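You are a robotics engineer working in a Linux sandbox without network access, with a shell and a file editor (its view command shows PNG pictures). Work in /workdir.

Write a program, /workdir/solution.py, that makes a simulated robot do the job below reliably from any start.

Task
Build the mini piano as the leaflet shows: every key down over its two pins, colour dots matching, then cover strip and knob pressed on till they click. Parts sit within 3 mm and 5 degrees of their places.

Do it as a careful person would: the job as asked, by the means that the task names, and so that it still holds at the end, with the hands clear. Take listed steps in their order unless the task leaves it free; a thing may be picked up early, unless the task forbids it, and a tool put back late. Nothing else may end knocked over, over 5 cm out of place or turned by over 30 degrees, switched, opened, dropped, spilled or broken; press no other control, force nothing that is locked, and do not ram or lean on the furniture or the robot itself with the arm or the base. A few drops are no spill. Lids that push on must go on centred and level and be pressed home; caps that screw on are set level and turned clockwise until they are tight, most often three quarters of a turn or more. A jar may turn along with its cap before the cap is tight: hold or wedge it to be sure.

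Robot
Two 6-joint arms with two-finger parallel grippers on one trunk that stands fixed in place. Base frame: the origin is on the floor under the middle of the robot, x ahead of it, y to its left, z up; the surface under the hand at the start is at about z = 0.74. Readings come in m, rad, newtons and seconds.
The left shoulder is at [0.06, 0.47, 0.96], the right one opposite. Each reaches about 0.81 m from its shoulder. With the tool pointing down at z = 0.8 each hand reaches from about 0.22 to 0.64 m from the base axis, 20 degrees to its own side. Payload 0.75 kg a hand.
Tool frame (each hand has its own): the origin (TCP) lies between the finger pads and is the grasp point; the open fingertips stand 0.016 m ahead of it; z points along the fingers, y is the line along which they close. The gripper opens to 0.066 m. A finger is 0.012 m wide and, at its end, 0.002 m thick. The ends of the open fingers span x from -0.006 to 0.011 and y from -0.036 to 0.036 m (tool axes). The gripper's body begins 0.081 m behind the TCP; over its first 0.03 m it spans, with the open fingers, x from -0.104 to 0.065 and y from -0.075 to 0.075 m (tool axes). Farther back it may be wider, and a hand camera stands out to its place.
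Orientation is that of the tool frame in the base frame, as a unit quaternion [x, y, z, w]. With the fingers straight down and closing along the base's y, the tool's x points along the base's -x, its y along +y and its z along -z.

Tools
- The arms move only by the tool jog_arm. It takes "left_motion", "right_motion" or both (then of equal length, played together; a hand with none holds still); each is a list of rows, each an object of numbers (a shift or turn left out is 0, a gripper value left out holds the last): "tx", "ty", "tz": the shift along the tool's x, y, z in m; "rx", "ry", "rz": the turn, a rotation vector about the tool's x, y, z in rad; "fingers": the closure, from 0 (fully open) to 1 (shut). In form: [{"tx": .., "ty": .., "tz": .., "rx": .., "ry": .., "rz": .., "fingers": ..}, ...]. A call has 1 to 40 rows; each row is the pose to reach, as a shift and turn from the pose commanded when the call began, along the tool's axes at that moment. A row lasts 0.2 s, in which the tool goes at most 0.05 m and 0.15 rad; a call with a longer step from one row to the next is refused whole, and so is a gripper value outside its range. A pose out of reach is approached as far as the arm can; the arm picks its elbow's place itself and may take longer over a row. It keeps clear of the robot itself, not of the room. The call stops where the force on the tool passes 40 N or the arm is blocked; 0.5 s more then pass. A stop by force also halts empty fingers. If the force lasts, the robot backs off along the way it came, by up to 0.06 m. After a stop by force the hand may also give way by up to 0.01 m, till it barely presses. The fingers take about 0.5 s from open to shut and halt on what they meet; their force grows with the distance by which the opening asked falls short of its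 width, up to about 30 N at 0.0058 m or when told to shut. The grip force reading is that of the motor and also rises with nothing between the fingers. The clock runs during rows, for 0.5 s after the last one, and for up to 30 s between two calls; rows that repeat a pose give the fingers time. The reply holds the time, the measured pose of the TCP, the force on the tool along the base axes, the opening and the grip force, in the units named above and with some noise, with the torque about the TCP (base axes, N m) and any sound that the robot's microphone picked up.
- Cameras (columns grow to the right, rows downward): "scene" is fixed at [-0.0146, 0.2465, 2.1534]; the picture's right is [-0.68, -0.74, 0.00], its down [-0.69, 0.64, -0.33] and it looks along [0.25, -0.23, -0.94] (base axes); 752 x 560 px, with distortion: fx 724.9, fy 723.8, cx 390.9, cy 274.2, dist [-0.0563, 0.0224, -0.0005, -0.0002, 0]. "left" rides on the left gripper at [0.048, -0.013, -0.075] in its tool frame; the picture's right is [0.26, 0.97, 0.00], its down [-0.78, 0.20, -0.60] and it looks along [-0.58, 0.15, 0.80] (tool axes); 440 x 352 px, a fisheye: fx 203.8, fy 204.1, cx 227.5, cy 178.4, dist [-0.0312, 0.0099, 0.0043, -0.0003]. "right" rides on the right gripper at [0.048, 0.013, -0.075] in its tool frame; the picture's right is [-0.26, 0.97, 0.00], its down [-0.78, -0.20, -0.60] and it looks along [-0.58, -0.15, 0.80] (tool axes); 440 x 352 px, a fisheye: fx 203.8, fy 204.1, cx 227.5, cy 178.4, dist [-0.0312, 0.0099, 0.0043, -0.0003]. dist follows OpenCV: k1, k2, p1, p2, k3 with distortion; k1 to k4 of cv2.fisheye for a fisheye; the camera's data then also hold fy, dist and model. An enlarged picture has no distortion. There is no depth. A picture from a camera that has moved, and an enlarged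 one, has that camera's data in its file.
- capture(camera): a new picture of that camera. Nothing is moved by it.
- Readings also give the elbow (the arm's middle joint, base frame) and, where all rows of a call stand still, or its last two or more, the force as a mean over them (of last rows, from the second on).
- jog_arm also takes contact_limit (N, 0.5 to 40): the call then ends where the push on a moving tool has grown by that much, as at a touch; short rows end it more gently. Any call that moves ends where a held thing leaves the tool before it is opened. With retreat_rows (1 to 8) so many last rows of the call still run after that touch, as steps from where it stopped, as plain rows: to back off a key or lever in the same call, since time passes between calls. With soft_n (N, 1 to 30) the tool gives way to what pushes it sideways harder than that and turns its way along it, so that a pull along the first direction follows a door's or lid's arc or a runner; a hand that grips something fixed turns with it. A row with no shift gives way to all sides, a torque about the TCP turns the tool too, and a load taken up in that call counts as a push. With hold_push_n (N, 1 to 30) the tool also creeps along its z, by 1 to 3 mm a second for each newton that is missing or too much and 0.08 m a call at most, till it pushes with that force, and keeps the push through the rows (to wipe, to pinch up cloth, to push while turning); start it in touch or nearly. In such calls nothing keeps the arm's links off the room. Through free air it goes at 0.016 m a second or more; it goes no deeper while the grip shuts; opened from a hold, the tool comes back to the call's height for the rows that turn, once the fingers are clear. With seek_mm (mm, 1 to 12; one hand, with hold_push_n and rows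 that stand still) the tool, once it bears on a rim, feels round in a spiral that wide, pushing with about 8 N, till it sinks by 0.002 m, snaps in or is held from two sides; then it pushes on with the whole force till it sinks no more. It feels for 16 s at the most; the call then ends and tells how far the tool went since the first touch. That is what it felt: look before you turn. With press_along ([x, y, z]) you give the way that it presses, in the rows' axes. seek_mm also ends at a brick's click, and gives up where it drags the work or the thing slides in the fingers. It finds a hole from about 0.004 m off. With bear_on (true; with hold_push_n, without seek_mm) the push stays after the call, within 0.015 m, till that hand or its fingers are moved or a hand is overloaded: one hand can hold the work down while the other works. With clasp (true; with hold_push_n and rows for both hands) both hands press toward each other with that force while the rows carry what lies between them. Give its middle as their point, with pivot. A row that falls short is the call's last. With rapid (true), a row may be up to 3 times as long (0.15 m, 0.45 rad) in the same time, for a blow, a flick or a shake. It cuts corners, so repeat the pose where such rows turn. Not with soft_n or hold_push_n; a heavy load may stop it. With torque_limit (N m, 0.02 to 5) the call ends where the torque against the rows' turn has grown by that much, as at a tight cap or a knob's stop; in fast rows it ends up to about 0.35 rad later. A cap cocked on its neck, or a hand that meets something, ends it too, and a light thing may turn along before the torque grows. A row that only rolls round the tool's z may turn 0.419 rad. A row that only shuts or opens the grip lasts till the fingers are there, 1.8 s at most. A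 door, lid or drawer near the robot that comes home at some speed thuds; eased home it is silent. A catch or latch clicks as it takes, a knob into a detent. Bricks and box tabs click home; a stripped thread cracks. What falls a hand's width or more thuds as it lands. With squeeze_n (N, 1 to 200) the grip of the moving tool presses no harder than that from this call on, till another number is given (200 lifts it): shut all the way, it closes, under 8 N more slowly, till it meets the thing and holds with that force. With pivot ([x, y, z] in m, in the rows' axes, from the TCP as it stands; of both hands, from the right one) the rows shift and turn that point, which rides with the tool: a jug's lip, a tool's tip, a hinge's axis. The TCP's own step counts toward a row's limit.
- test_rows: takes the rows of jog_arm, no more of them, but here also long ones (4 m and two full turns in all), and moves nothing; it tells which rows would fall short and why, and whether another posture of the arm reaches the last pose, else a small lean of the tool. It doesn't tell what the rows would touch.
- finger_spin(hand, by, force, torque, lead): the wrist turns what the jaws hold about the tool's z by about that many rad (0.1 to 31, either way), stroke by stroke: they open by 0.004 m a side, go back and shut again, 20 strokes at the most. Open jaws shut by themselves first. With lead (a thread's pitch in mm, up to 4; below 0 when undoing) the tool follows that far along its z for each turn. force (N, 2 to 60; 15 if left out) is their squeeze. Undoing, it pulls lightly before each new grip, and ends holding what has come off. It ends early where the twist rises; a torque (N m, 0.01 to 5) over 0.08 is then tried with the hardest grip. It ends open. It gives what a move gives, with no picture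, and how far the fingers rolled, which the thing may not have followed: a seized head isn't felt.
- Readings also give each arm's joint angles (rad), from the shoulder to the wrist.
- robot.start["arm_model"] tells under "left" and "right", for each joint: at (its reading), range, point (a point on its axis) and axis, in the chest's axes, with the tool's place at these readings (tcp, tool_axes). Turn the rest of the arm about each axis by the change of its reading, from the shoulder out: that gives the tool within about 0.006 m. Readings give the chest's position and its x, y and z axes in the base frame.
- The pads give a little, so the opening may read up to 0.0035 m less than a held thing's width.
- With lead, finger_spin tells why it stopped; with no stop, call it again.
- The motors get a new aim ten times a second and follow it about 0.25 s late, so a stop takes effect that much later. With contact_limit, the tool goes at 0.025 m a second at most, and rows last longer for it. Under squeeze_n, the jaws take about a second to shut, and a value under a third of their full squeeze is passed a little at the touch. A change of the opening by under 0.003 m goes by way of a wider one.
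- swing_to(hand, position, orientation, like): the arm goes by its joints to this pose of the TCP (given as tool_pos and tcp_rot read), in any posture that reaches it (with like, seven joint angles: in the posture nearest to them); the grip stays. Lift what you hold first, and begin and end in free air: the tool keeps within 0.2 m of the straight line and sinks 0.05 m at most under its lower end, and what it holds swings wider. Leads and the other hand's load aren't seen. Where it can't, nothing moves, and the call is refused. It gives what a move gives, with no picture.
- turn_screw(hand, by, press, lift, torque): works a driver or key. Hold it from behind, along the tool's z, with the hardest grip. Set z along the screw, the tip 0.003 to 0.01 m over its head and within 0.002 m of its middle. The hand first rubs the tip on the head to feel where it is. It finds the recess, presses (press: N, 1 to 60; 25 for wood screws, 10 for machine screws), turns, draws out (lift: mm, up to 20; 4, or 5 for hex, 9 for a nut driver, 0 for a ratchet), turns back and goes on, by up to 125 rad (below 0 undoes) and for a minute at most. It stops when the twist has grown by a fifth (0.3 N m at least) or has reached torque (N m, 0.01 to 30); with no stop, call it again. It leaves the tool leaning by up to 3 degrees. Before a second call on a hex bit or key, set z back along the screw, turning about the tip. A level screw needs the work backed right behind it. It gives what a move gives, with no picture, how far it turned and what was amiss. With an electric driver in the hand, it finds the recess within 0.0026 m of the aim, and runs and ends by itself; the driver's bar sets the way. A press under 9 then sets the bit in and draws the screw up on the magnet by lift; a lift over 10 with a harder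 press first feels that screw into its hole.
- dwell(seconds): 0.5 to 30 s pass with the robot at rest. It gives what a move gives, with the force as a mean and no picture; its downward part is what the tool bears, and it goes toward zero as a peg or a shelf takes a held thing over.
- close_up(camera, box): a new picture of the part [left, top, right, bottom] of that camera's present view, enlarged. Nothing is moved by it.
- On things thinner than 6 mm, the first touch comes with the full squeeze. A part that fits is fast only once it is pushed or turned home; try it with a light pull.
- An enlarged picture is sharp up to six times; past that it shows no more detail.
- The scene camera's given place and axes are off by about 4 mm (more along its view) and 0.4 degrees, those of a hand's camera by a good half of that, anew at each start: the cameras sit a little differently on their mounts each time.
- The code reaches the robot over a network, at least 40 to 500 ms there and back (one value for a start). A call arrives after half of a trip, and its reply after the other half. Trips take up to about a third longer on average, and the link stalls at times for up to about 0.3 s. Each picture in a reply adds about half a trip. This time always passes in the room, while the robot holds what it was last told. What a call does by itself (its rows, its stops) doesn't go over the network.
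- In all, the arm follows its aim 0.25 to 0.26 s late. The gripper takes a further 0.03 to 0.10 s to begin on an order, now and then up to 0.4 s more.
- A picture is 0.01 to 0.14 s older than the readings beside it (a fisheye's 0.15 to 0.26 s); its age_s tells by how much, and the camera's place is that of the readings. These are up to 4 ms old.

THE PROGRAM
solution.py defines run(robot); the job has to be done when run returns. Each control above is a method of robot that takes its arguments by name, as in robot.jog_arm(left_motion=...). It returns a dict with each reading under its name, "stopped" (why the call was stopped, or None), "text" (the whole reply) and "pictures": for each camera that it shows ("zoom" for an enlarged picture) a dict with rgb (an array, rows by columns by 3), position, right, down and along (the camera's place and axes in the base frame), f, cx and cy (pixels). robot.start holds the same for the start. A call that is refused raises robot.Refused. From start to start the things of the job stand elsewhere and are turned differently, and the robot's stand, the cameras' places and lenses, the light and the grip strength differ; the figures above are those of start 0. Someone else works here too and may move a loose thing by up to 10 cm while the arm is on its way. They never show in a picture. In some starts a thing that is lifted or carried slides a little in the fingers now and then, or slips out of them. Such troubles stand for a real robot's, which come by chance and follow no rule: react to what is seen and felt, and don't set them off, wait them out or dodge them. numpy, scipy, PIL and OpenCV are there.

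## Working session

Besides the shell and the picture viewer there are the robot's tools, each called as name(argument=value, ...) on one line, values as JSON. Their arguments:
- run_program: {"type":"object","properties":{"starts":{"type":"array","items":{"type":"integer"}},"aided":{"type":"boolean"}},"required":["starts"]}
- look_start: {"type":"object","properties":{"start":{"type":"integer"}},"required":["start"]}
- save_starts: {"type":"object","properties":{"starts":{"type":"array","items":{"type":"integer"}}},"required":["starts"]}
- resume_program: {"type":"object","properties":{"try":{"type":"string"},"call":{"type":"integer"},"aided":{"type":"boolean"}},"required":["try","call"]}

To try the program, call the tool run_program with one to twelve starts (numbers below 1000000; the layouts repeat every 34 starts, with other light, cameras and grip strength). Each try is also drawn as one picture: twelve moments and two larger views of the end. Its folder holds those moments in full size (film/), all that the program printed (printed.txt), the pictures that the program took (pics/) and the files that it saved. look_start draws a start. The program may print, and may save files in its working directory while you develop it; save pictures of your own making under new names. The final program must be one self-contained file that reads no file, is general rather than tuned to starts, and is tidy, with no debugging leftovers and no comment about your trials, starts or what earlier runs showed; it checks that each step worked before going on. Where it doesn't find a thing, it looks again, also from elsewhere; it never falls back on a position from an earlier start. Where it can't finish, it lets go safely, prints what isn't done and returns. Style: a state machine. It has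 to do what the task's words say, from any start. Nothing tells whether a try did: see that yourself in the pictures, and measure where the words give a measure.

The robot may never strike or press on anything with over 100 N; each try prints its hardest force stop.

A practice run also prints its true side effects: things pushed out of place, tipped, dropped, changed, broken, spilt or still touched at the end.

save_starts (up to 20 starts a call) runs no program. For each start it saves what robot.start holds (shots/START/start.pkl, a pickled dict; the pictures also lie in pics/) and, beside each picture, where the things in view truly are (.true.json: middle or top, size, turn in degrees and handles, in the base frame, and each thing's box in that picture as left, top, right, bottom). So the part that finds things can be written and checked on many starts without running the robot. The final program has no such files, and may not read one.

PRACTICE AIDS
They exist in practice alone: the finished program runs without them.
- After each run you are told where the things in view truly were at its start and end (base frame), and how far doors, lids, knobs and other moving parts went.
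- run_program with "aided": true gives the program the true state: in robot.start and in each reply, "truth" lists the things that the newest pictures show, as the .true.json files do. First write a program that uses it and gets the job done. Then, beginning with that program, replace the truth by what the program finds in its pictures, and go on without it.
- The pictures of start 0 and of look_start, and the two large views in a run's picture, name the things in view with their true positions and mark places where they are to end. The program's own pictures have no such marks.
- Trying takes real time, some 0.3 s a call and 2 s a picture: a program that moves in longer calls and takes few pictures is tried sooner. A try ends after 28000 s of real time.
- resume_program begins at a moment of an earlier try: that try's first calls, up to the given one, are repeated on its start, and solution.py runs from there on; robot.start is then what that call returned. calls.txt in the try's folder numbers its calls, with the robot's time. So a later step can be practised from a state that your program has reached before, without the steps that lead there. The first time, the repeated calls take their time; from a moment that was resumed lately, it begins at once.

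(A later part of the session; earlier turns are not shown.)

```bash
cd /workdir; cat src/35_parts.py src/40_tracker.py; cat tails/inject.py; cat tails/dev.py
```

```text
# ---------------------------------------------------------------- parts

GRIP = np.dtype([('tip', float, (4, 4)), ('opening', float), ('cost', float)])
FINGER_PLAY = 12.0
KEY_LEANS = [-0.42, -0.28, -0.12, 0.12, 0.28, 0.42]
WIDE_LEANS = [-0.95, -0.8, -0.68, -0.55] + KEY_LEANS + [0.55, 0.68]
TURNING_LEANS = [0.55, 0.68, 0.8]
SLANTS = grid([-0.42, -0.28, -0.14, 0, 0.14, 0.28, 0.42], [-0.45, -0.25, 0, 0.25, 0.45])
SLIGHT_SLANTS = SLANTS[np.abs(SLANTS[:, 0]) < 0.3]


def place_mm(x, y, z):
    return shift(x * MM, y * MM, z * MM)


def grips_along(places, y, width, top, leans, floor=9.0, slants=((0, 0),)):
    """Grips across a part that lies along x, in millimetres, with the fingertips down to `floor`.

    A slant rolls the hand about the part's length and skews it about the upright, to reach farther.
    """
    x, yaw, lean, slant = grid(places, (0, np.pi), leans, np.arange(len(slants))).T
    roll, skew = np.array(slants, float)[slant.astype(int)].T
    opening = width + FINGER_PLAY + 12 * np.abs(skew) + 1.5 * (top - floor - 4) * np.abs(roll)
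    z = floor + 5.2 * np.abs(lean) + (opening / 2 - 4) * np.abs(roll)
    grips = np.zeros(len(x), GRIP)
    grips['tip'] = pose(about(2, skew) @ about(0, roll), np.c_[x, np.full_like(x, y), z] * MM) @ hand_down(
        (0, 0, 0), yaw, lean)
    grips['opening'] = opening * MM
    grips['cost'] = 2 * lean ** 2 + 5 * np.abs(roll) + 5 * np.abs(skew)
    return grips


def turned_grips(grips, T):
    grips['tip'] = T @ grips['tip']
    return grips


def grips_all_round(places, width, height, leans, slants=((0, 0),), quarters=range(4)):
    """Grips from the top, the sides and the sole of a bar that lies along x."""
    return [turned_grips(grips_along(places, 0, (width, height)[quarter % 2], 7, leans, -2.5, slants),
                         place_mm(0, 0, height / 2) @ pose(about(0, quarter * np.pi / 2))) for quarter in quarters]


class Part:
    """A loose part.

    `seat` is its place in the frame, `holes` what must meet the pins, `turns` its symmetry.
    `rests` are the ways it can lie: upright, on a side, on its top, on the other side, and on its front end.
    `grips` serve to fit it, `spare_grips` to move it on the table, `turning_grips` to right it when toppled.
    `stages` are the heights over its seat at which it is lined up on the way down, `engaged` those under
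    which its holes are on their pins, and `guard` that under which its neighbours leave the fingertips no room.
    """

    turns = np.eye(4)[None]
    clicks = False
    guard = 0.0

    def __init__(self, name, step, shape, seat, holes, bounds, grips, spare_grips, turning_grips=()):
        self.name, self.step, self.shape, self.seat = name, step, shape, seat
        self.holes = np.array(holes, float) * MM
        self.corners = np.array(sum(box(*bounds), [])) * MM
        self.middle = self.corners.mean(0)
        self.length, self.width, self.height = np.ptp(self.corners, axis=0)
        self.spine = self.middle + np.linspace(-1, 1, 9)[:, None] * ((self.length - self.width) / 2 + 4 * MM, 0, 0)
        self.rests = np.array([shift(*-self.middle[:2])] + [
            self.resting(R) for R in (*about(0, np.arange(1, 4) * np.pi / 2), about(1, -np.pi / 2)) if turning_grips])
        self.grips, self.spare_grips = grips, np.concatenate(spare_grips)
        self.turning_grips = np.concatenate([grips[:0], *turning_grips])
        for some in (self.spare_grips, self.turning_grips):
            some['cost'] += 12 * np.abs(some['tip'][:, 0, 3] - self.middle[0])
        self.pose, self.placed, self.handlings = None, False, 0

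    def resting(self, R):
        """The pose, over the table under its middle, into which the part settles when turned by R."""
        faces = ConvexHull((self.shape.edges['point'] - self.middle) @ R.T).equations
        face = faces[np.argmax(faces[:, 2] / faces[:, 3])]
        return pose(turn_matrix(np.cross(UP, face[:3])) @ R, -face[3] * UP) @ shift(*-self.middle)

    def rest_at(self, T):
        return self.rests[np.argmax(self.rests[:, 2, :3] @ T[2, :3])]

    def settled(self, T):
        return level(T, self.rest_at(T))

    def turns_at(self, T):
        """Its symmetries about the upright."""
        return self.turns if np.all(np.abs(T[..., 2, 2]) > 0.5) else self.turns[:1]

    def top_at(self, T):
        return apply(T, self.corners)[..., 2].max(-1)

    def distrust(self, tip):
        """Makes grips like a failed one dearer."""
        for grips in (self.grips, self.spare_grips, self.turning_grips):
            grips['cost'] += 1.5 * likeness(grips['tip'], tip, 0.4, 0.03)


class BlackKey(Part):
    stages, engaged = np.array([27, 13, 2]) * MM, np.array([16, 6.5]) * MM

    def __init__(self, slot):
        super().__init__('black key', 0, black_shape(), place_mm(0, SLOT_Y[slot], RAIL_Z),
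                         [(0, 0, 0), (-65, 0, 0)], (-82, 12, -6, 6, 0, 27),
                         grips_along([-45], 0, 12, 27, KEY_LEANS),
                         [grips_along([-74, -60, -45, -28], 0, 12, 27, WIDE_LEANS, 6, SLANTS),
                          grips_along([-68, -50, -30], 0, 12, 27, WIDE_LEANS, 17, grid([-0.14, 0, 0.14], [0])),
                          grips_along([-10, 4], 0, 12, 16, WIDE_LEANS, 4, SLANTS)],
                         grips_all_round([-10], 12, 16, TURNING_LEANS)
                         + grips_all_round([-10, 4], 12, 16, KEY_LEANS, SLIGHT_SLANTS)
                         + [turned_grips(grips_along([0], 0, 54, 27, [-0.95, -0.8, 0.68], 18),
                                         place_mm(-51, 0, 0) @ pose(about(2, np.pi / 2)))])


class WhiteKey(Part):
    stages, engaged = np.array([31, 18.5, 9]) * MM, np.array([18, 13.5]) * MM

    def __init__(self, index):
        y, head, tail = head_offset(index), 23.5 - KEY_GAP, SLOT_WIDTH[WHITE_SLOTS[index]] - KEY_GAP
        super().__init__(list(DOTS)[index] + ' key', 1 if index < 3 else 2, white_shape(index),
                         place_mm(0, SLOT_Y[WHITE_SLOTS[index]], RAIL_Z), [(0, 0, 0), (-103, y, 0)],
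                         (-123, 12, y - head / 2, y + head / 2, 0, KEY_HEIGHT),
                         grips_along([-94], y, head, 16, KEY_LEANS),
                         [grips_along([-114, -94], y, head, 16, WIDE_LEANS, 4, SLANTS),
                          grips_along([-62, -42, -20, 3], 0, tail, 16, WIDE_LEANS, 4, SLANTS)],
                         grips_all_round([-18, -6], tail, 16, TURNING_LEANS)
                         + grips_all_round([-68, -42, -10], tail, 16, KEY_LEANS, SLIGHT_SLANTS))
        self.index = index
        self.guard = (CHEEK_Z - RAIL_Z if index in (0, 7) else KEY_HEIGHT) * MM


class Cover(Part):
    stages, engaged = np.array([22, 13, 5]) * MM, 8 * MM
    turns = pose(about(2, [0, np.pi]))
    clicks = True

    def __init__(self):
        super().__init__('cover strip', 3, cover_shape(),
                         place_mm(STUDS[0][0], 0, CHEEK_Z - COVER_LIP) @ pose(about(2, np.pi / 2)),
                         [(y, 0, COVER_LIP) for _, y in STUDS], (-112, 112, -21, 21, 0, 18),
                         grips_along([0], 0, 42, 18, [-0.3, -0.15, 0, 0.15, 0.3], 9.5),
                         [grips_along([-60, -30, 0, 30, 60], 0, 42, 18, WIDE_LEANS, 4, grid([-0.2, 0, 0.2], [0]))])


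class Knob(Part):
    stages, engaged = np.array([22, 14, 7]) * MM, 9.5 * MM
    turns = pose(about(2, np.arange(16) * np.pi / 8))
    clicks = True

    def __init__(self):
        super().__init__('knob', 4, knob_shape(), place_mm(*SHAFT, CHEEK_Z), [(0, 0, 0)], (-11, 11, -11, 11, 0, 18),
                         grips_along([0], 0, 22, 18, KEY_LEANS + [0], 8),
                         [grips_along([0], 0, 22, 18, WIDE_LEANS, 5),
                          grips_along([0], 0, 22, 18, np.arange(-7, 8) / 10, 7, grid(np.arange(-2, 3) * 0.14, [0]))],
                         grips_all_round([0], 22, 18, [-0.95, -0.8, 0, 0.68], quarters=(0, 2)))


def make_parts():
    """The parts in the leaflet's order."""
    return [BlackKey(slot) for slot in BLACK_SLOTS] + [WhiteKey(i) for i in range(8)] + [Cover(), Knob()]
# ---------------------------------------------------------------- fitting outlines to a picture

def hidden(points, eye, solids):
    ray = unit(eye - points)
    points = points + 1.2 * MM * ray
    length = np.linalg.norm(eye - points, axis=1)
    blocked = np.zeros(len(points), bool)
    for planes in solids:
        rate = ray @ planes[:, :3].T + 1e-12
        reach = -(points @ planes[:, :3].T + planes[:, 3]) / rate
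        blocked |= np.where(rate < 0, reach, 0).max(1).clip(0) < np.where(rate > 0, reach, 9).min(1).clip(0, length)
    return blocked


def seen_edges(view, shape, T, covers=()):
    """The edges in sight with the thing at T in the camera: the edges, their points, and outward steps."""
    edges, eye = shape.edges, inverse(T)[:3, 3]
    ray = unit(eye - edges['point'])
    outward = unit(np.cross(edges['along'], ray))
    points = edges['point'] + edges['radius'][:, None] * outward
    facing = lambda name: (edges[name] * ray).sum(1)
    lit = edges['matte'] & ((edges['face'] - edges['beyond']) @ (view.T[2, :3] @ T[:3, :3]) > 0.5)
    keep = ((facing('face') > edges['least']) | ~edges['face'].any(1)) & ((facing('beyond') < 0.04) | lit)
    keep &= (np.abs(facing('along')) < 0.93) & view.shows(view.pixels(apply(T, points)))
    edges, points, outward = edges[keep], points[keep], outward[keep]
    keep = ~hidden(points + 0.4 * MM * outward, eye, shape.solids)
    for side in (2, -2):
        inside = apply(T, points + side * outward * np.linalg.norm(eye - points, axis=1)[:, None] / view.f[0])
        keep &= ~hidden(inside, np.zeros(3), covers)
    return edges[keep], points[keep], outward[keep]


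def edge_pixels(view, T, edges, points, outward):
    """Pixels of edge points, and the outward normals there."""
    uv = view.pixels(apply(T, points))
    normal = unit(view.pixels(apply(T, points + 1e-4 * edges['along'])) - uv)[:, ::-1] * (-1, 1)
    side = ((view.pixels(apply(T, points + 1e-4 * outward)) - uv) * normal).sum(1)
    return uv, normal * np.sign(side)[:, None]


def weigh(change, colour):
    return np.where(colour.any(-1), (change * colour).sum(-1), 0.6 * np.linalg.norm(change, axis=-1))


def find_edges(view, uv, normal, colour, reach):
    """Offsets along the normals to the best step of the right colour, and how clear each is."""
    steps = np.arange(-2 * int(reach + 2), 2 * int(reach + 2) + 1) * 0.5
    strip = sample(view.smooth, uv[:, None] + normal[:, None] * steps[:, None])
    drop, level = weigh(strip[:, :-4] - strip[:, 4:], colour[:, None]), strip.max(2)
    contrast = (drop / (level[:, :-4] / 2 + level[:, 4:] / 2 + 12))[:, 1:-1]
    contrast = contrast * ((drop[:, 1:-1] >= drop[:, :-2]) & (drop[:, 1:-1] > drop[:, 2:]))
    steps = steps[3:-3]
    best = (np.minimum(contrast, 0.4) * np.exp(-(steps / reach) ** 2)).argmax(1)
    row = np.arange(len(best))
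    a, b, c = (drop[row, best + i] for i in range(3))
    offset = steps[best] + np.clip(0.25 * (a - c) / np.minimum(a - 2 * b + c, -1e-6), -0.5, 0.5)
    return offset, np.clip((contrast[row, best] - 0.04) / 0.12, 0, 1)


class Fit:
    """The pose T of a shape in a camera, refined from `start`.

    It is expected at `guess`, within `spread`: shifts along the shape's axes, then turns about `pivot`.
    `share` is the part of the visible outline that the picture bears out.
    """

    def __init__(self, view, shape, guess, spread, covers=(), pivot=(0, 0, 0), reaches=(4, 2.5, 2), start=None):
        to_pivot = np.eye(6)
        to_pivot[:3, 3:] = np.cross(np.eye(3), pivot).T
        stiffness = to_pivot.T @ np.diag(np.array(spread, float) ** -2) @ to_pivot
        self.T = guess if start is None else start
        self.share, self.merit, self.count, self.information = 0.0, 0.0, 0, np.zeros((6, 6))
        for reach in reaches:
            edges, points, outward = seen_edges(view, shape, self.T, covers)
            if len(edges) < 8:
                self.share = self.merit = 0.0
                return
            uv, normal = edge_pixels(view, self.T, edges, points, outward)
            offset, clarity = find_edges(view, uv, normal, edges['colour'], reach)
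            J = np.stack([((view.pixels(apply(nudge(self.T, step), points)) - uv) * normal).sum(1)
                          for step in np.eye(6) * 1e-5], 1) / 1e-5
            away, twist = twist_between(guess, self.T), np.zeros(6)
            for scale in (1, 0.6, 0.4, 0.3):
                weight = edges['trust'] * clarity / edges['noise'] ** 2
                weight /= (1 + ((offset - J @ twist) / scale / reach) ** 2) ** 2
                self.information = J.T @ (J * weight[:, None])
                twist = np.linalg.solve(self.information + stiffness, J.T @ (weight * offset) - stiffness @ away)
            self.T = nudge(self.T, twist)
            self.matched = (np.abs(offset - J @ twist) < 1) & (clarity > 0.2)
            self.uv, self.count = uv + normal * (J @ twist)[:, None], len(edges)
            self.share = np.average(self.matched, weights=edges['trust'])
            self.merit = self.share ** 2 * edges['trust'].sum() * np.exp(-away @ stiffness @ away / 60)


def support(view, shape, T, rival, covers):
    """How many edge points bear out pose T where a rival pose would put them elsewhere."""
    edges, points, outward = seen_edges(view, shape, T, covers)
    if not len(edges):
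        return 0
    uv, normal = edge_pixels(view, T, edges, points, outward)
    offset, clarity = find_edges(view, uv, normal, edges['colour'], 2)
    apart = np.abs(((view.pixels(apply(rival, points)) - uv) * normal).sum(1)) > 2
    return np.sum(apart & (np.abs(offset) < 1) & (clarity > 0.3))


def refutes(view, shape, new, old, covers):
    """Whether the picture speaks clearly for the new fit against the old."""
    return support(view, shape, new.T, old.T, covers) > 1.7 * support(view, shape, old.T, new.T, covers) + 5


def likely_poses(view, shape, T, ranges, covers, pivot):
    """Of the poses within `ranges` of T, the few unlike ones with the strongest or the fullest outline."""
    seen = seen_edges(view, shape, T, covers)
    if len(seen[0]) < 8 or not np.any(ranges):
        return [T]
    edges, points, outward = (array[::len(array) // 130 + 1] for array in seen)
    uv, normal = edge_pixels(view, T, edges, points, outward)
    pivot = shift(*pivot)
    moved = lambda twists: (T @ pivot @ pose(Rotation.from_rotvec(twists[:, 3:]).as_matrix(), twists[:, :3])
                            @ inverse(pivot))
    travel = np.linalg.norm(view.pixels(apply(moved(np.eye(6) * 1e-4), points)) - uv, axis=-1).mean(1) / 1e-4
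    counts = np.array(ranges) * travel / 2.6
    while np.prod(2 * np.ceil(counts) + 1) > 20000:
        counts *= 0.93
    guesses = moved(grid(*[np.arange(-n, n + 1) * limit / max(n, 1) for n, limit in zip(np.ceil(counts), ranges)]))
    scores = []
    for some in np.array_split(guesses.astype(np.float32), len(guesses) // 1000 + 1):
        uv = view.pixels(apply(some, points))
        change = weigh(sample(view.evened, uv - 2 * normal) - sample(view.evened, uv + 2 * normal), edges['colour'])
        scores.append([change.clip(-most, most) @ edges['trust'] for most in (0.3, 0.12)])
    likely = set()
    for ranked in np.argsort(-np.concatenate(scores, 1))[:, :300]:
        for _ in range(3):
            if len(ranked):
                likely.add(ranked[0])
                uv = view.pixels(apply(guesses[ranked], points))
                ranked = ranked[np.linalg.norm(uv - uv[0], axis=-1).mean(1) > 3.5]
    return guesses[sorted(likely)]


def best_of(fits):
    return max(fits, key=lambda fit: fit.merit)


def search(view, shape, T, ranges, spread, covers=(), pivot=None, reaches=(4, 2.5, 2)):
    """The best fit within `ranges` of T: shifts along the shape's axes, then turns about `pivot`."""
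    pivot = shape.edges['point'].mean(0) if pivot is None else pivot
    return best_of(Fit(view, shape, T, spread, covers, pivot, reaches, start)
                   for start in likely_poses(view, shape, T, ranges, covers, pivot))
_rng=[None];_seen=set()
_lu=Builder.line_up
@functools.wraps(_lu)
def line_up(s):
    a,p,b=s.arm,s.part,s.bench
    if _rng[0] is None: _rng[0]=np.random.default_rng(int(abs(s.robot.start['pictures']['scene']['f'])*1000))
    r=_rng[0]
    if id(p) not in _seen:
        _seen.add(id(p))
        if r.random()<(.75 if p.step in (3,4) else .45):
            far=r.random()<.6
            for k in range(20):
                G=shift(*r.uniform(-1,1,2)*(.03,.06)*far,HOVER+r.uniform(0,.02)*far)@s.plan.goal@inverse(s.held)@pose(about(2,r.uniform(-.8,.8)*far))
                if a.allows(a.solve(G),1): break
            s.go(a,G);T=inverse(b.frame)@a.tip()@s.held
            a.set_fingers(a.opening+.004);s.robot.dwell(seconds=.5);a.set_fingers(0);a.look()
            tr('@@ drop',p.name,T[:3,3]*1e3,'%.2f'%yaw_of(T));s.troubles-=1
            return s.recover
    return _lu(s)
Builder.line_up=line_up
_wrap(Survey,'find_on_piano',lambda s,e,p,part:tr(' on piano %.2f'%s.most,None if part.pose is None else ((inverse(s.bench.frame)@part.pose)[:3,3]*1e3,part.pose[2,:3],yaw_of(part.pose))))
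_wrap(Builder,'inspect',lambda s,e,p:tr(' inspected',s.part.placed,None if s.part.pose is None else ((inverse(s.bench.frame)@s.part.pose)[:3,3]*1e3,s.part.pose[2,:3]*10)))
_looks=Builder.looks
def looks(s):
    g=_looks(s)
    return islice(g,2) if _seen else g
Builder.looks=looks
MOST_SURVEYS=1;MOST_TROUBLES=6
_fi=Builder.finish
@functools.wraps(_fi)
def finish(s):
    if s.bench.missing() and s.held is None:
        a=s.arms[0];T,c=viewpoints(s.bench,a,apply(s.bench.frame,FRAME_MIDDLE),.2);s.go(a,T[c.argmin()]);a.look();tr('@@ cam',a.camera().ravel().tolist())
    tr('@@ placed',[int(p.placed) for p in s.bench.parts])
    return _fi(s)
Builder.finish=finish
SNAP=[]
_fop=Survey.find_on_piano
def fop(s,part):
    SNAP.append((s.view.index,len(LOG),s.bench.frame,[p.placed for p in s.bench.parts],s.bench.parts.index(part)));pickle.dump(SNAP,open('snap.pkl','wb'));return _fop(s,part)
Survey.find_on_piano=fop
import pickle,time,traceback,functools
np.set_printoptions(precision=1,suppress=True,linewidth=200)
_T=open('trace.txt','w');LOG=[];FITS=[];_now=[0]
def tr(*a): _T.write('[%d] %.0fs '%(len(LOG)-1,_now[0])+' '.join(map(str,a))+'\n');_T.flush()
_print=print
def print(*a):
    tr('##',*a)
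    if not str(a[0]).endswith((', seat',', relay',', drag','fingers.')): _print(str(a[0])[:110])
def _small(r): return {a:({c:{**p,'rgb':cv2.imencode('.jpg',np.asarray(p['rgb']),[1,97])[1]} for c,p in b.items()} if a=='pictures' and b else b) for a,b in r.items()}
class Rec:
    def __init__(s,robot): s.robot=robot;s.start=robot.start;s.Refused=robot.Refused
    def __getattr__(s,n):
        def f(**k):
            r=getattr(s.robot,n)(**k); LOG.append((n,k,_small(r)));_now[0]=r.get('t',_now[0])
            x=[l for l in r.get('text','').split('\n') if l.startswith(('heard','stopped')) or 'short by' in l]
            if x and n!='test_rows': tr('!!',x)
            return r
        return f
_vi=View.__init__
def _vi2(s,p): _vi(s,p);s.index=len(LOG)-1
View.__init__=_vi2
_search=search
def search(view,*a,**k):
    f=_search(view,*a,**k)
    if hasattr(f,'uv'): FITS.append((view.index,f.uv.astype(np.float32),f.matched,f.T,f.share))
    return f
def _wrap(cls,name,post):
    g=getattr(cls,name)
    @functools.wraps(g)
    def f(s,*a,**k):
        pre={n:getattr(s,n,None) for n in ('held','part_here','frame_here','errors','mount','q')};r=g(s,*a,**k);post(s,r,pre,*a);return r
    setattr(cls,name,f)
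def _tw(a,b): return twist_between(a,b)*1e3
_wrap(Builder,'sight',lambda s,f,p,*a:tr(' sight %.2f/%d'%(f.share,f.count),_tw(s.part_here,s.arm.camera()@f.T),'tip',(inverse(s.arm.camera()@f.T)@s.arm.tip()-s.plan.grip)[:3,3]*1e3))
_wrap(Builder,'follow_load',lambda s,f,p,*a:tr(' load %.2f/%d'%(f.share,f.count),_tw(p['held'],s.held),'at',inverse(s.held)[:3,3]*1e3,'w %.1f'%(s.arm.opening*1e3)))
_wrap(Builder,'follow_frame',lambda s,f,p,*a:tr(' frame %.2f/%d'%(f.share,f.count),_tw(p['frame_here'],s.arm.camera()@f.T)))
_wrap(Builder,'hole_errors',lambda s,e,p,*a:tr(' ERR',None if e is None else e.ravel()*1e3))
_wrap(Arm,'find_fingertips',lambda s,e,p,*a:tr(' tips',e,_tw(inverse(p['mount']),inverse(s.mount))))
_wrap(Arm,'calibrate',lambda s,e,p,q,f,T,*a:tr(' cal %.2f'%f.share,_tw(T,s.tip(q,p['errors'])@s.mount@f.T),'->',_tw(T,s.tip(q)@s.mount@f.T)))
_ref=refutes
def refutes(view,shape,new,old,covers):
    a,b=support(view,shape,new.T,old.T,covers),support(view,shape,old.T,new.T,covers)
    if a>3 or old.share<.6: tr('  rival %d:%d %.2f:%.2f'%(a,b,new.share,old.share),_tw(old.T,new.T))
    return _ref(view,shape,new,old,covers)
MOVES=[]
_wrap(Arm,'move_joints',lambda s,e,p,goal,*a:MOVES.append((len(LOG)-1,s.side,p['q'],goal,s.q)))
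_wrap(Survey,'find_parts',lambda s,e,p:tr(' unfound',[q.name for q in s.bench.unfound()]))
_wrap(Survey,'measure',lambda s,e,p,v,c,sh,*a:tr('   meas %d %.2f'%(len(sh.edges),e[0]),e[1][:2,3]*1e3))
def _state(s,r,p):
    if r: tr('->',r.__name__,*(['cost %.1f grip'%s.plan.cost,s.plan.grip[:3,3]*1e3,'z',s.plan.grip[:3,2]*10,'x',np.sign(s.plan.grip[0,0]),'src',s.plan.source[:2,3]*1e3,'goal',s.plan.goal[:2,3]*1e3] if r.__name__=='approach' else []))
    if r and HOOK: HOOK(s,r)
HOOK=None
STATES='survey choose approach grasp drag set_down put_back check_spot line_up find_frame_again lower press release check_seat recover inspect right_part unstick finish'.split()
for _n in [n for n in STATES if hasattr(Builder,n)]: _wrap(Builder,_n,_state)
def _dump(robot):
    L=LOG
    pickle.dump((robot.start,L),open('log.pkl','wb'));pickle.dump(FITS,open('fits.pkl','wb'));pickle.dump(MOVES,open('moves.pkl','wb'))
MOST_TROUBLES=12
def _guard(name):
    g=getattr(Builder,name)
    @functools.wraps(g)
    def f(s):
        try: return g(s)
        except (Trouble,s.robot.Refused): raise
        except Exception as e:
            tr('CRASH',traceback.format_exc());raise Trouble('CRASH '+repr(e))
    setattr(Builder,name,f)
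for _n in [n for n in STATES if hasattr(Builder,n)]: _guard(_n)
def run(robot):
    try: Builder(Rec(robot)).run()
    except Exception: _print(''.join(traceback.format_exc().splitlines(True)[-7:]))
    _print('t %.0f cpu %.0f calls %d mem %d'%(_now[0],time.process_time(),len(LOG),__import__('resource').getrusage(0).ru_maxrss/1e3));_dump(robot)
```

```bash
cd /workdir; cat src/55_bench.py src/60_planner.py src/70_moves.py; cat tmp/x.py
```

```text
# ---------------------------------------------------------------- the table and what is in the way

FRAME_MIDDLE = np.array([-56.5, 15.0, 20.0]) * MM
FRAME_BLOCKS = ([(-137, 24, -112, 142, 0, 6), (-137, 24, 95, 142, 0, 46), (-137, 24, -112, -95, 0, 46),
                 (-137, -125, -96, 96, 0, 26), (15, 24, -96, 96, 0, 36)]
                + [(x - 9, x + 9, -96, 96, 0, 20) for x in (0, -65, -103)]
                + [(x - 2, x + 2, -90, 90, 0, top) for x, top in ((0, 42), (-65, 30), (-103, 30))]
                + [(x - 3, x + 3, y - 3, y + 3, 0, 57) for x, y in STUDS + [SHAFT]])
BASE_PLATE_X, BASE_PLATE_HEIGHT = 0.178, 0.07
FINGER_POINTS = np.array([(x * (5 + 0.33 * up), side * (0.01 + out * (2 + 0.48 * up)), -up)
                          for up in (0, 8, 18, 32, 45, 56, 66) for x in (-1, 0, 1)
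                          for side in (-1, 1) for out in (0, 1) if out or up < 40]) * MM
CAMERA_OUTLINE = [(65, -110), (64, -85), (47, -85), (-43, -93), (-60, -100), (-76, -102), (-92, -103), (-109, -105),
                  (-117, -121), (-124, -137), (-82, -166)]
BODY_POINTS = np.array([(x, y, -86) for x in (-28, 2, 33) for y in np.linspace(-79, 79, 9) if x != 2 or abs(y) > 60]
                       + [(x, y, z) for x, z in CAMERA_OUTLINE for y in (-30, -10, 10, 30)]
                       + rectangle(-50, 50, -50, 50, -200)) * MM


def hand_points(opening):
    """Points on the outside of the hand, from between its fingertips."""
    return np.r_[FINGER_POINTS + np.sign(FINGER_POINTS) * (0, opening / 2, 0), BODY_POINTS]


def spread_out(T, points):
    """The x, y and z of many points at many poses."""
    rows = np.moveaxis(T[..., :3, :], -2, 0)
    flat = rows.reshape(-1, 4).astype(np.float32) @ np.c_[points, np.ones(len(points))].T.astype(np.float32)
    return flat.reshape(rows.shape[:-1] + (len(points),))


def cells(x, y):
    return tuple(np.clip((value - float(corner)) / CELL + 0.5, 0, size - 1).astype(np.int32)
                 for value, corner, size in zip((x, y), MAP_CORNER, MAP_SIZE))


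def footprint(corners):
    mask = np.zeros(MAP_SIZE, np.uint8)
    cv2.fillConvexPoly(mask, cv2.convexHull(np.stack(cells(*corners.T[:2])[::-1], -1)), 1)
    return mask > 0


def disc(width):
    return cv2.getStructuringElement(cv2.MORPH_ELLIPSE, (round(width / CELL) | 1,) * 2)


def grown(image, by):
    return cv2.dilate(image.astype(np.float32), disc(2 * by))


def clearance(heights, T, points):
    """How far the lowest of the points, at each pose, stays over a map of heights."""
    batches = (spread_out(some, points) for some in np.array_split(T.reshape(-1, 4, 4), len(T) // 4000 + 1))
    return np.concatenate([(z - heights[cells(x, y)]).min(-1) for x, y, z in batches]) - TABLE_Z


class Bench:
    """What is known of the table: the frame, the parts, what else stands up, and where it is bare.

    All beyond `right_end`, the least y at which the table is known to go on, is taken for wall.
    """

    def __init__(self):
        self.parts = make_parts()
        self.frame, self.empty_frame = None, frame_shape()
        self.fixed = np.where(MAP_XY[..., 0] < BASE_PLATE_X - 5 * MM, BASE_PLATE_HEIGHT, 0.0)
        self.seen, self.bare = np.zeros(MAP_SIZE, bool), np.zeros(MAP_SIZE, bool)
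        self.false_spots = []
        self.right_end = -0.58

    def frame_corners(self):
        return apply(self.frame, np.array(sum(box(*FRAME_BLOCKS[0]), [])) * MM)

    def piano(self, without=None):
        """The frame's shape with the parts fitted so far."""
        shape = self.empty_frame
        for part in self.parts:
            if part.placed and part is not without:
                shape = shape.join(part.shape, part.seat, 0.3)
        return shape

    def crowded_side(self, part):
        """For a white key with just one white neighbour, the sign of y on that side; else zero."""
        keys = [key for key in self.parts if isinstance(key, WhiteKey)]
        return sum(part.index - key.index for key in keys
                   if part in keys and key.placed and abs(part.index - key.index) == 1)

    def is_false(self, spot):
        return any(np.hypot(*(point - spot)[:2]) < 0.02 for point in self.false_spots)

    def missing(self):
        return [part for part in self.parts if not part.placed]

    def unfound(self):
        return [part for part in self.missing() if part.pose is None]

    def due(self):
        """The parts of the leaflet's next step."""
        return [part for part in self.missing() if part.step == self.missing()[0].step]

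    def bare_without(self, part):
        """The bare table once a part, and its shadow, are gone."""
        return self.bare | (grown(footprint(apply(part.pose, part.corners)), 0.015) > 0) & (self.fixed == 0)

    def without(self, part):
        bench = copy(self)
        bench.parts, bench.bare = [other for other in self.parts if other is not part], self.bare_without(part)
        return bench

    def heights(self, without=None, frame=True, margin=2.5 * MM):
        things = [apply(part.pose, part.corners) for part in self.missing()
                  if part is not without and part.pose is not None]
        if frame and self.frame is not None:
            things += [apply(self.frame, np.array(sum(box(*block), [])) * MM) for block in FRAME_BLOCKS]
            things += [apply(self.frame @ part.seat, part.corners) for part in self.parts if part.placed]
        heights = np.where(MAP_XY[..., 1] < self.right_end, 1.0, self.fixed)
        for corners in things:
            np.maximum(heights, corners[:, 2].max() - TABLE_Z, out=heights, where=footprint(corners))
        return grown(heights, margin)
# ---------------------------------------------------------------- choosing arms, grips and spots

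HOVER, DEEPEST_GRIP = 0.06, 0.035
RELAY_COST, DETOUR_COST = 3.0, 7.0
MOST_HANDLINGS = 9
HAND_BALLS = np.array([(x, side * y, z, radius) for side in (1, -1) for x, y, z, radius
                       in ((-90, 10, -130, 47), (-10, 40, -105, 54), (25, 20, -110, 55))]) * MM


def base_gaps(arm, q, points):
    """How far points of the hand stay off the robot's base plate, as the robot itself reckons."""
    x, _, z = spread_out(arm.shoulder @ forward(q) @ TCP_TO_TIP, points)
    return np.hypot(np.maximum(0, x - BASE_PLATE_X), np.maximum(0, z - TABLE_Z - BASE_PLATE_HEIGHT))


def from_above(T, top):
    """Whether the fingers point well down, and end near the top of the part."""
    return (T[..., 2, 2] < -0.5) & (top - T[..., 2, 3] < DEEPEST_GRIP)


def strain(arm, T, able=True):
    """How awkward it is for an arm to come down to poses; infinite where it cannot."""
    cost = np.full(T.shape[:-2], np.inf)
    wrist = T[..., :3, 3] - T[..., :3, 2] * (WRIST_TO_TCP + TCP_TO_TIP[2, 3])
    near = np.linalg.norm(wrist - arm.shoulder[:3, 3], axis=-1) < 0.63
    near &= able
    low, high = arm.solve(T[near]), arm.solve(shift(z=HOVER) @ T[near])
    able = arm.allows(low, 1) & arm.allows(high, 1)
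    near[near], low, high = able, low[able], high[able]
    over = lambda value, easy, span: np.maximum(0, (value - easy) / span) ** 2
    some = over(-high[:, 2], -0.95, 0.4) + over(-low[:, 4], -0.55, 0.3) + over(np.abs(low[:, 5]), 2.75, 0.25)
    close = T[near][:, 0, 3] < BASE_PLATE_X + 0.2
    room = (base_gaps(arm, low[close], HAND_BALLS[:, :3]) - HAND_BALLS[:, 3]).min(-1)
    able = (room > -8 * MM) & (base_gaps(arm, low[close], hand_points(FULL_OPENING)).min(-1) > 1 * MM)
    some[close] += np.where(able, over(-room, -4 * MM, 5 * MM), np.inf)
    for refused in arm.refused:
        some += 5 * likeness(forward(low), refused, 0.15, 0.05)
    cost[near] = some
    return cost


def grip_costs(arm, part, where, grips, heights):
    """For each of the part's poses and each grip: the least cost over its symmetries, and the tip's pose."""
    T = where[..., None, None, :, :] @ (part.turns_at(where) @ grips['tip'][:, None])
    cost = strain(arm, T, from_above(T, part.top_at(where)[..., None, None])) + grips['cost'][:, None]
    for opening in np.unique(grips['opening']):
        able = np.isfinite(cost) & (grips['opening'] == opening)[:, None]
        room = clearance(heights, T[able], hand_points(opening))
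        cost[able] += np.where(room > 1 * MM, np.maximum(0, 1 - room / (4 * MM)), np.inf)
    best = cost.argmin(-1)[..., None]
    return np.take_along_axis(cost, best, -1)[..., 0], np.take_along_axis(T, best[..., None, None], -3)[..., 0, :, :]


class Plan:
    """An arm brings a part from `source` to `goal`. The `way` is 'seat', 'relay' or 'drag'."""

    def __init__(self, cost, way, arm, part, grip, take, put):
        self.cost, self.way, self.arm, self.part = cost, way, arm, part
        self.grip, self.opening = grip['tip'].copy(), grip['opening']
        self.source, self.goal = take @ inverse(self.grip), put @ inverse(self.grip)


def seat_costs(bench, arm, part, grips):
    cost, T = grip_costs(arm, part, bench.frame @ part.seat, grips, bench.heights(part, frame=False))
    poor_view = isinstance(part, BlackKey) & (grips['tip'][:, 0, 0] < 0)
    return 2 * cost - grips['cost'] + 0.7 * poor_view, T


def direct_plans(bench, arms, part):
    for arm in arms:
        take_cost, take = grip_costs(arm, part, part.pose, part.grips, bench.heights(part))
        put_cost, put = seat_costs(bench, arm, part, part.grips)
        best = np.argmin(take_cost + put_cost)
        yield Plan(take_cost[best] + put_cost[best], 'seat', arm, part, part.grips[best], take[best], put[best])


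def spare_room(bench, part, spots):
    """How much bare table there is round the part at each of the poses."""
    free = bench.bare_without(part) & (bench.heights(part, margin=0) == 0)
    room = cv2.distanceTransform(free.astype(np.uint8), cv2.DIST_L2, 5) * CELL
    return room[cells(*spread_out(spots, part.spine)[:2])].min(-1) - part.width / 2


def onward_costs(bench, arms, part, spots):
    """The cost of getting the part from each of the spots to its seat."""
    heights = bench.heights(part)
    return np.min([(grip_costs(arm, part, spots, part.grips, heights)[0]
                    + np.minimum(seat_costs(bench, arm, part, part.grips)[0], DETOUR_COST)).min(-1)
                   for arm in arms], 0)


class Relay:
    """Free spots on the table, off points to `avoid`, from which a part can go on for less than `most_cost`.

    It goes on from upright to its seat, or from another `rest` with one of the `next_grips`.
    """

    def __init__(self, bench, arms, part, most_cost=np.inf, avoid=(), rest=None, next_grips=None):
        self.part, self.heights = part, bench.heights(part)
        x, y = bench.frame[:2, 3]
        rest = part.rests[0] if rest is None else rest
        yaws = np.arange(24 // len(part.turns_at(rest))) * np.pi / 12
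        spots = upright(*grid(np.arange(0.22, x + 0.17, 0.018), y + np.arange(-0.33, 0.45, 0.018), yaws).T) @ rest
        for point in avoid:
            spots = spots[np.linalg.norm(apply(spots, part.spine) - point, axis=-1).min(-1) > 0.075]
        room = spare_room(bench, part, spots)
        spots, room = spots[room > 9 * MM], room[room > 9 * MM]
        if next_grips is None:
            costs = onward_costs(bench, arms, part, spots)
        else:
            costs = np.min([grip_costs(arm, part, spots, next_grips, self.heights)[0] for arm in arms], (0, -1))
        worthwhile = costs < most_cost
        self.spots, self.costs = spots[worthwhile], (costs + np.maximum(0, 2 - room / (10 * MM)))[worthwhile]

    def plans(self, arm, grips, take, take_cost):
        """The best plan, if any, for an arm that takes the part with one of the grips."""
        if len(grips) and len(self.spots):
            put_cost, put = grip_costs(arm, self.part, self.spots, grips, self.heights)
            way = np.linalg.norm(put[..., :3, 3] - take[:, :3, 3], axis=-1)
            cost = RELAY_COST + self.costs[:, None] + put_cost - grips['cost'] + take_cost + 2 * way
            spot, grip = np.unravel_index(cost.argmin(), cost.shape)
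            yield Plan(cost[spot, grip], 'relay', arm, self.part, grips[grip], take[grip], put[spot, grip])


def relay_plans(arms, relay, grips):
    part = relay.part
    for arm in arms:
        cost, take = grip_costs(arm, part, part.pose, grips, relay.heights)
        kinds = (grips['tip'][:, 0, [0, 2, 3]] / (9, 0.4, 0.06) + (0.5, 0, 0)).round()
        order = np.argsort(cost)[:np.isfinite(cost).sum()]
        few = order[np.sort(np.unique(kinds[order], axis=0, return_index=True)[1])[:12]]
        yield from relay.plans(arm, grips[few], take[few], cost[few])


def righting_plans(bench, arms, part):
    """Plans that turn a toppled part upright, or else stand it on end, or else move it to where that can be done."""
    suited = lambda grips, rest: grips[from_above(rest @ grips['tip'], part.top_at(rest))]
    next_grips = None
    for count, rest in enumerate((part.rests[0], part.rests[-1], part.rest_at(part.pose)), 1):
        grips = suited(part.turning_grips, rest)
        if next_grips is None or len(next_grips := suited(next_grips, rest)):
            yield from relay_plans(arms, Relay(bench, arms, part, rest=rest, next_grips=next_grips), grips)
        next_grips = grips
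        next_grips['cost'] += count * (RELAY_COST + 1)


def drag_plans(bench, arms, part):
    """Plans that slide a flat part, under the open fingertips, out of a place where it cannot be gripped."""
    y, yaw, lean = grid(np.array([-0.3, 0, 0.3]) * part.width, [-np.pi / 2, np.pi / 2], np.arange(-2, 3) / 4).T
    grips = np.zeros(len(y), GRIP)
    grips['tip'] = hand_down(np.c_[0 * y, y, part.height + 5.2 * MM * np.abs(lean)], yaw, lean)
    grips['opening'], grips['cost'] = FULL_OPENING, np.abs(lean) + 30 * np.abs(y)
    moves = grid(np.arange(-0.08, 0.081, 0.004), np.arange(-0.2, 0.21, 0.025), [-0.16, -0.08, 0, 0.08, 0.16])
    path = upright(*np.moveaxis(np.r_[part.pose[:2, 3], yaw_of(part.pose)] + moves * [[[0.6]], [[1]]], -1, 0))
    free = (spare_room(bench, part, path) > [[0], [5 * MM]]).all(0)
    spots = path[1, free]
    onward = np.max([onward_costs(bench, arms, part, shift(x * MM) @ spots) for x in (-4, -2, 0, 2, 4)], 0)
    onward += np.linalg.norm(moves[free] * (10, 10, 3), axis=1)
    for arm in arms if free.any() else ():
        take_cost, take = grip_costs(arm, part, part.pose, grips, bench.heights(part))
        grip = take_cost.argmin()
        put = spots @ inverse(part.pose) @ take[grip]
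        cost = RELAY_COST + 1 + take_cost[grip] + onward + strain(arm, put)
        yield Plan(cost.min(), 'drag', arm, part, grips[grip], take[grip], put[cost.argmin()])


def cheapest(plans):
    return min((plan for plan in plans if np.isfinite(plan.cost)), key=lambda plan: plan.cost, default=None)


def next_plan(bench, arms, parts):
    """A plan for one of the parts; those that can go straight to their seats come first."""
    direct = [list(direct_plans(bench, arms, part)) for part in parts]
    for plan in filter(None, map(cheapest, direct)):
        if plan.cost < RELAY_COST + 1:
            return plan
    for part, plans in zip(parts, direct):
        if part.pose[2, 2] > 0.7:
            as_it_lies = onward_costs(bench, arms, part, part.pose[None])[0]
            plans += relay_plans(arms, Relay(bench, arms, part, as_it_lies - 1), part.spare_grips)
        elif len(part.turning_grips):
            plans += righting_plans(bench, arms, part)
        if isinstance(part, Cover):
            plans += drag_plans(bench, arms, part)
        if cheapest(plans):
            return cheapest(plans)
    return None


def clearing_plans(bench, arms, parts):
    """Plans that take another loose part out of the way, where that opens a way for one of the parts."""
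    for other in bench.missing():
        if other.pose is not None and other.handlings < MOST_HANDLINGS:
            freed = next_plan(bench.without(other), arms, [part for part in parts if part is not other])
            if freed is not None:
                avoid = np.r_[apply(freed.source, freed.part.spine), apply(freed.goal, freed.part.spine)]
                yield from relay_plans(arms, Relay(bench, arms, other, avoid=avoid), other.spare_grips)
# ---------------------------------------------------------------- getting about

LOOK_RAY = np.array([-np.sin(0.26), 0, np.cos(0.26)])
TRAVEL_ROOM = 0.025


def travel(bench, arm, T, load=None, held=None, **how):
    """Takes the hand to T over whatever is on the table, with a part `load` at pose `held` in it."""
    start, goal, points = arm.q, arm.posture(T), hand_points(FULL_OPENING)
    if load is not None:
        points = np.r_[points, apply(held, load.corners), apply(held, (load.corners + load.middle * (1, 0, 0)) / 2)]
    heights = bench.heights(load, margin=0.012)
    room = lambda q: clearance(heights, arm.tip(q), points).min()
    needed = min(TRAVEL_ROOM, room(start), room(goal)) - 4 * MM
    up, down = arm.raised(start, 0.05), arm.raised(goal, 0.05)
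    middle = (start + goal) / 2
    middle[1:5] = backward(hand_down((0.36, 0, -0.02), np.pi))[1:5]
    best, most = None, -np.inf
    for stops in ([], [up], [down], [up, down], [up, middle, down]):
        postures = [start] + stops + [goal]
        least = min(room(route(a, b, 0.02)) for a, b in zip(postures, postures[1:]))
        if least > most:
            best, most = stops, least
        if least > needed:
            break
    for q in best:
        arm.move_joints(q, exact=False, opening=how.get('opening'))
    arm.move_joints(goal, **how)


def viewpoints(bench, arm, point, nearest):
    """Poses from which the hand's camera has a point in plain view, and a cost for each."""
    yaw, lean, distance = grid(np.arange(16) * np.pi / 8, [-0.7, -0.5, -0.3, -0.1, 0.1, 0.3, 0.5],
                               nearest + np.array([0, 0.04, 0.09, 0.15])).T
    T = hand_down((0, 0, 0), yaw, lean)
    T[:, :3, 3] = point - (T[:, :3, :3] @ (arm.mount[:3, 3] + distance[:, None] * LOOK_RAY)[..., None])[..., 0]
    q = arm.solve(T)
    able = arm.allows(q, 3) & (clearance(bench.heights(margin=0.035), T, hand_points(FULL_OPENING)) > 0.05)
    able &= T[:, 0, 3] > BASE_PLATE_X + 0.06
    steepness = -(T[:, :3, :3] @ LOOK_RAY)[:, 2]
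    return T, np.where(able, 10 * (distance - nearest) + 3 * (1 - steepness), np.inf)
import sys,time; sys.path.insert(0,'/workdir/dev')
from dbg import *
# treat one seated key as 'fallen' in a recorded picture
d,st,log=load_run('023_start96');idx=[i for i,e in enumerate(log) if e[0]=='capture' and e[1]['camera']=='scene'];v=picture(log[[i for i in idx if i>431][0]])
exec(open('tmp/f9.py').read().split('ims=[]')[1].split('_m=')[0])
B=Bench()
for p in B.parts[:9]: p.placed=True
S=Survey(B,v,v.T,[],enlarger(v));print(S.find_frame())
for k in (4,8):
    p=B.parts[k];p.placed=False;t=time.time();S.find_on_piano(p);p.placed=True
    print(p.name,S.most,None if p.pose is None else (inverse(B.frame)@p.pose)[:3,3]*1e3,p.seat[:3,3]*1e3,time.time()-t)
import resource;print(resource.getrusage(0).ru_maxrss/1e3)
```

```bash
cd /workdir; cat dev/ed.py; cat dev/dbg.py; cat tmp/smoke2.py; cat tmp/tr.sh; sed -n 1,30p tmp/f9.py
```

```text
def edit(p,*pairs):
    s=open('/workdir/'+p).read()
    for a,b in zip(pairs[::2],pairs[1::2]):
        assert s.count(a)==1,(p,a,s.count(a));s=s.replace(a,b)
    open('/workdir/'+p,'w').write(s)
def between(p,a,b,new):
    s=open('/workdir/'+p).read();i=s.index(a);j=s.index(b,i) if b else len(s);open('/workdir/'+p,'w').write(s[:i]+new+s[j:])
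import sys,pickle; sys.path.insert(0,'/workdir/dev')
from lib import *
np.set_printoptions(precision=1,suppress=True,linewidth=200)
def draw(view,fits=(),scale=2,gain=.7,covers=()):
    im=(255*(view.rgb/255)**gain).astype(np.uint8)
    if covers:
        g=grid(np.linspace(-1.2,1.2,300),np.linspace(-1,1,250));a=np.linalg.norm(g,axis=1,keepdims=True)+1e-9;P=np.c_[g/a*np.sin(a),np.cos(a)]*.3
        uv=view.pixels(P[hidden(P,np.zeros(3),covers)]);uv=uv[view.shows(uv)].round().astype(int);im[uv[:,1],uv[:,0],2]=160
    im=cv2.resize(im,None,fx=scale,fy=scale,interpolation=cv2.INTER_CUBIC)
    for f,col in zip(fits,[(0,255,255),(0,255,0),(255,255,0)]*9):
        if not hasattr(f,'uv'): continue
        for u,ok in zip(f.uv,f.matched): cv2.circle(im,tuple(np.round(((u+.5)*scale-.5)*8).astype(int)),8,col if ok else (255,0,255),-1,cv2.LINE_AA,3)
    return im
def save(path,rgb): cv2.imwrite(path,np.ascontiguousarray(rgb[:,:,::-1]))
def tile(ims,cols):
    ims=list(ims);ims+=[0*ims[0]]*(-len(ims)%cols);return np.vstack([np.hstack(ims[i:i+cols]) for i in range(0,len(ims),cols)])
def load(p): return pickle.load(open(p,'rb'))
def load_run(tag):
    import glob
    d=sorted(glob.glob('/workdir/runs/%s*'%tag))[0];st,log=load(d+'/log.pkl')
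    return d,st,log
def picture(entry):
    p=dict(list(entry[2]['pictures'].values())[0])
    if p['rgb'].ndim<3: p['rgb']=cv2.imdecode(p['rgb'],1)
    return View(p)
# calls every state once on replayed replies, with fits forced good or bad; only looks for crashes
import sys,os,pickle,glob,importlib.util,numpy as np,cv2,traceback
d=sorted(glob.glob('/workdir/runs/019_start4'))[0];st,log=pickle.load(open(d+'/log.pkl','rb'))
os.chdir('/workdir/tmp/smoke')
sp=importlib.util.spec_from_file_location('S','/workdir/solution.py');S=importlib.util.module_from_spec(sp);sp.loader.exec_module(S)
class R:
    class Refused(Exception): pass
    start=st;i=0
    def __getattr__(s,name):
        def f(**k):
            key=lambda n,k:(n,k.get('camera'),k.get('hand'),'left_motion' in k)
            order=list(range(s.i,len(log)))+list(range(s.i))
            j=next((j for j in order if key(log[j][0],log[j][1])==key(name,k)),s.i)
            r=dict(log[j][2])
            if r.get('pictures'): r['pictures']={c:{**p,'rgb':cv2.imdecode(p['rgb'],1)} for c,p in r['pictures'].items()}
            return r
        return f
S.MOST_MISS=9
r=R();B=S.Builder(r)
for e in log:
    if e[0]=='capture': break
    [a.read(e[2]) for a in B.arms]
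B.scene_survey().find_frame() or sys.exit('no frame');B.scene_survey().find_parts()
for a in B.arms: a.calibrated=True
S.Arm.posture=lambda s,T:s.solve(T) if s.allows(s.solve(T)) else s.q+.01
F=S.Fit.__init__;keep=[p.pose for p in B.bench.parts];FR=B.bench.frame
for good in (True,False):
  def init(s,*a,**k):
    F(s,*a,**k);s.share=.9 if good else .1
  S.Fit.__init__=init
  for name in sys.argv[1:]:
    r.i=66
    P=B.bench.parts[0];P.placed=False;P.handlings=0;[setattr(p,'pose',k) for p,k in zip(B.bench.parts,keep)];B.bench.frame=FR;B.part=None
    B.choose();B.arm=B.plan.arm;B.out=[B.arm];B.arm.read(log[66][2] if 'right_joint angles' in log[66][2] else log[67][2])
    B.taken=B.arm.q;B.held=B.gripped=S.inverse(B.plan.grip);B.part_here=B.part.pose;B.frame_here=B.bench.frame;B.seat=B.part.seat
    try: x=getattr(B,name)();print(good,name,'->',x and x.__name__)
    except S.Trouble as e: print(good,name,'Trouble',e)
    except Exception: traceback.print_exc()
#!/bin/bash
# summary of a run's trace: states and prints only
for d in /workdir/runs/$1*; do echo "== $d"; grep -E '##|!!|CRASH' $d/trace.txt | sed -E 's/ ## / /; s/ arm,//; s/ key:/:/' | cut -c1-${2:-90} | tr '\n' ';'; echo; done
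import sys,re,glob,time; sys.path.insert(0,'/workdir/dev')
from dbg import *
import lib
ims=[]
def enlarger(v):
    def f(b):
        p=dict(v.picture);k=752/(b[2]-b[0]);c=v.rgb[b[1]:b[3],b[0]:b[2]]
        p['rgb']=cv2.resize(c,None,fx=k,fy=k,interpolation=cv2.INTER_CUBIC);p['f']*=k;p['fy']=p.get('fy',v.f[1])*k;p['cx']=(p['cx']-b[0])*k;p['cy']=(p['cy']-b[1])*k
        return View(p)
    return f
_m=Survey.measure
def measure(s,view,camera,shape,poses,span=.012):
    r=_m(s,view,camera,shape,poses,span)
    if len(poses)>2:
        each=[_m(s,view,camera,shape,[T],span)[0] for T in poses]
        print('  ',len(shape.edges),'%.2f'%r[0],r[1][:2,3]*1e3,r[1][2,:3].round(),(np.array(each)*100).round().astype(int))
        f=Fit(view,shape,inverse(camera)@r[1],[1e-4]*6);im=draw(view,[f],1);c=np.clip(f.uv.mean(0).astype(int),110,view.size-110);im=im[c[1]-110:c[1]+110,c[0]-110:c[0]+110].copy()
        cv2.putText(im,'%.2f %s'%(r[0],r[1][2,:3].round().astype(int)),(3,14),0,.5,(255,255,0));ims.append(im)
    return r
Survey.measure=measure
for tag in sys.argv[1:]:
    d,st,log=load_run(tag);sc=[e for e in log if e[0]=='capture' and e[1]['camera']=='scene'];v=picture(sc[-1]);B=Bench();t=time.time()
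    for p in B.parts: p.handlings=1
    S=Survey(B,v,v.T,[],enlarger(v));print(tag,S.find_frame());S.map_surroundings();S.find_parts();print([p.name for p in B.unfound()],'%.0fs'%(time.time()-t))
save('/workdir/tmp/a.png',tile(ims[:35],7))
```

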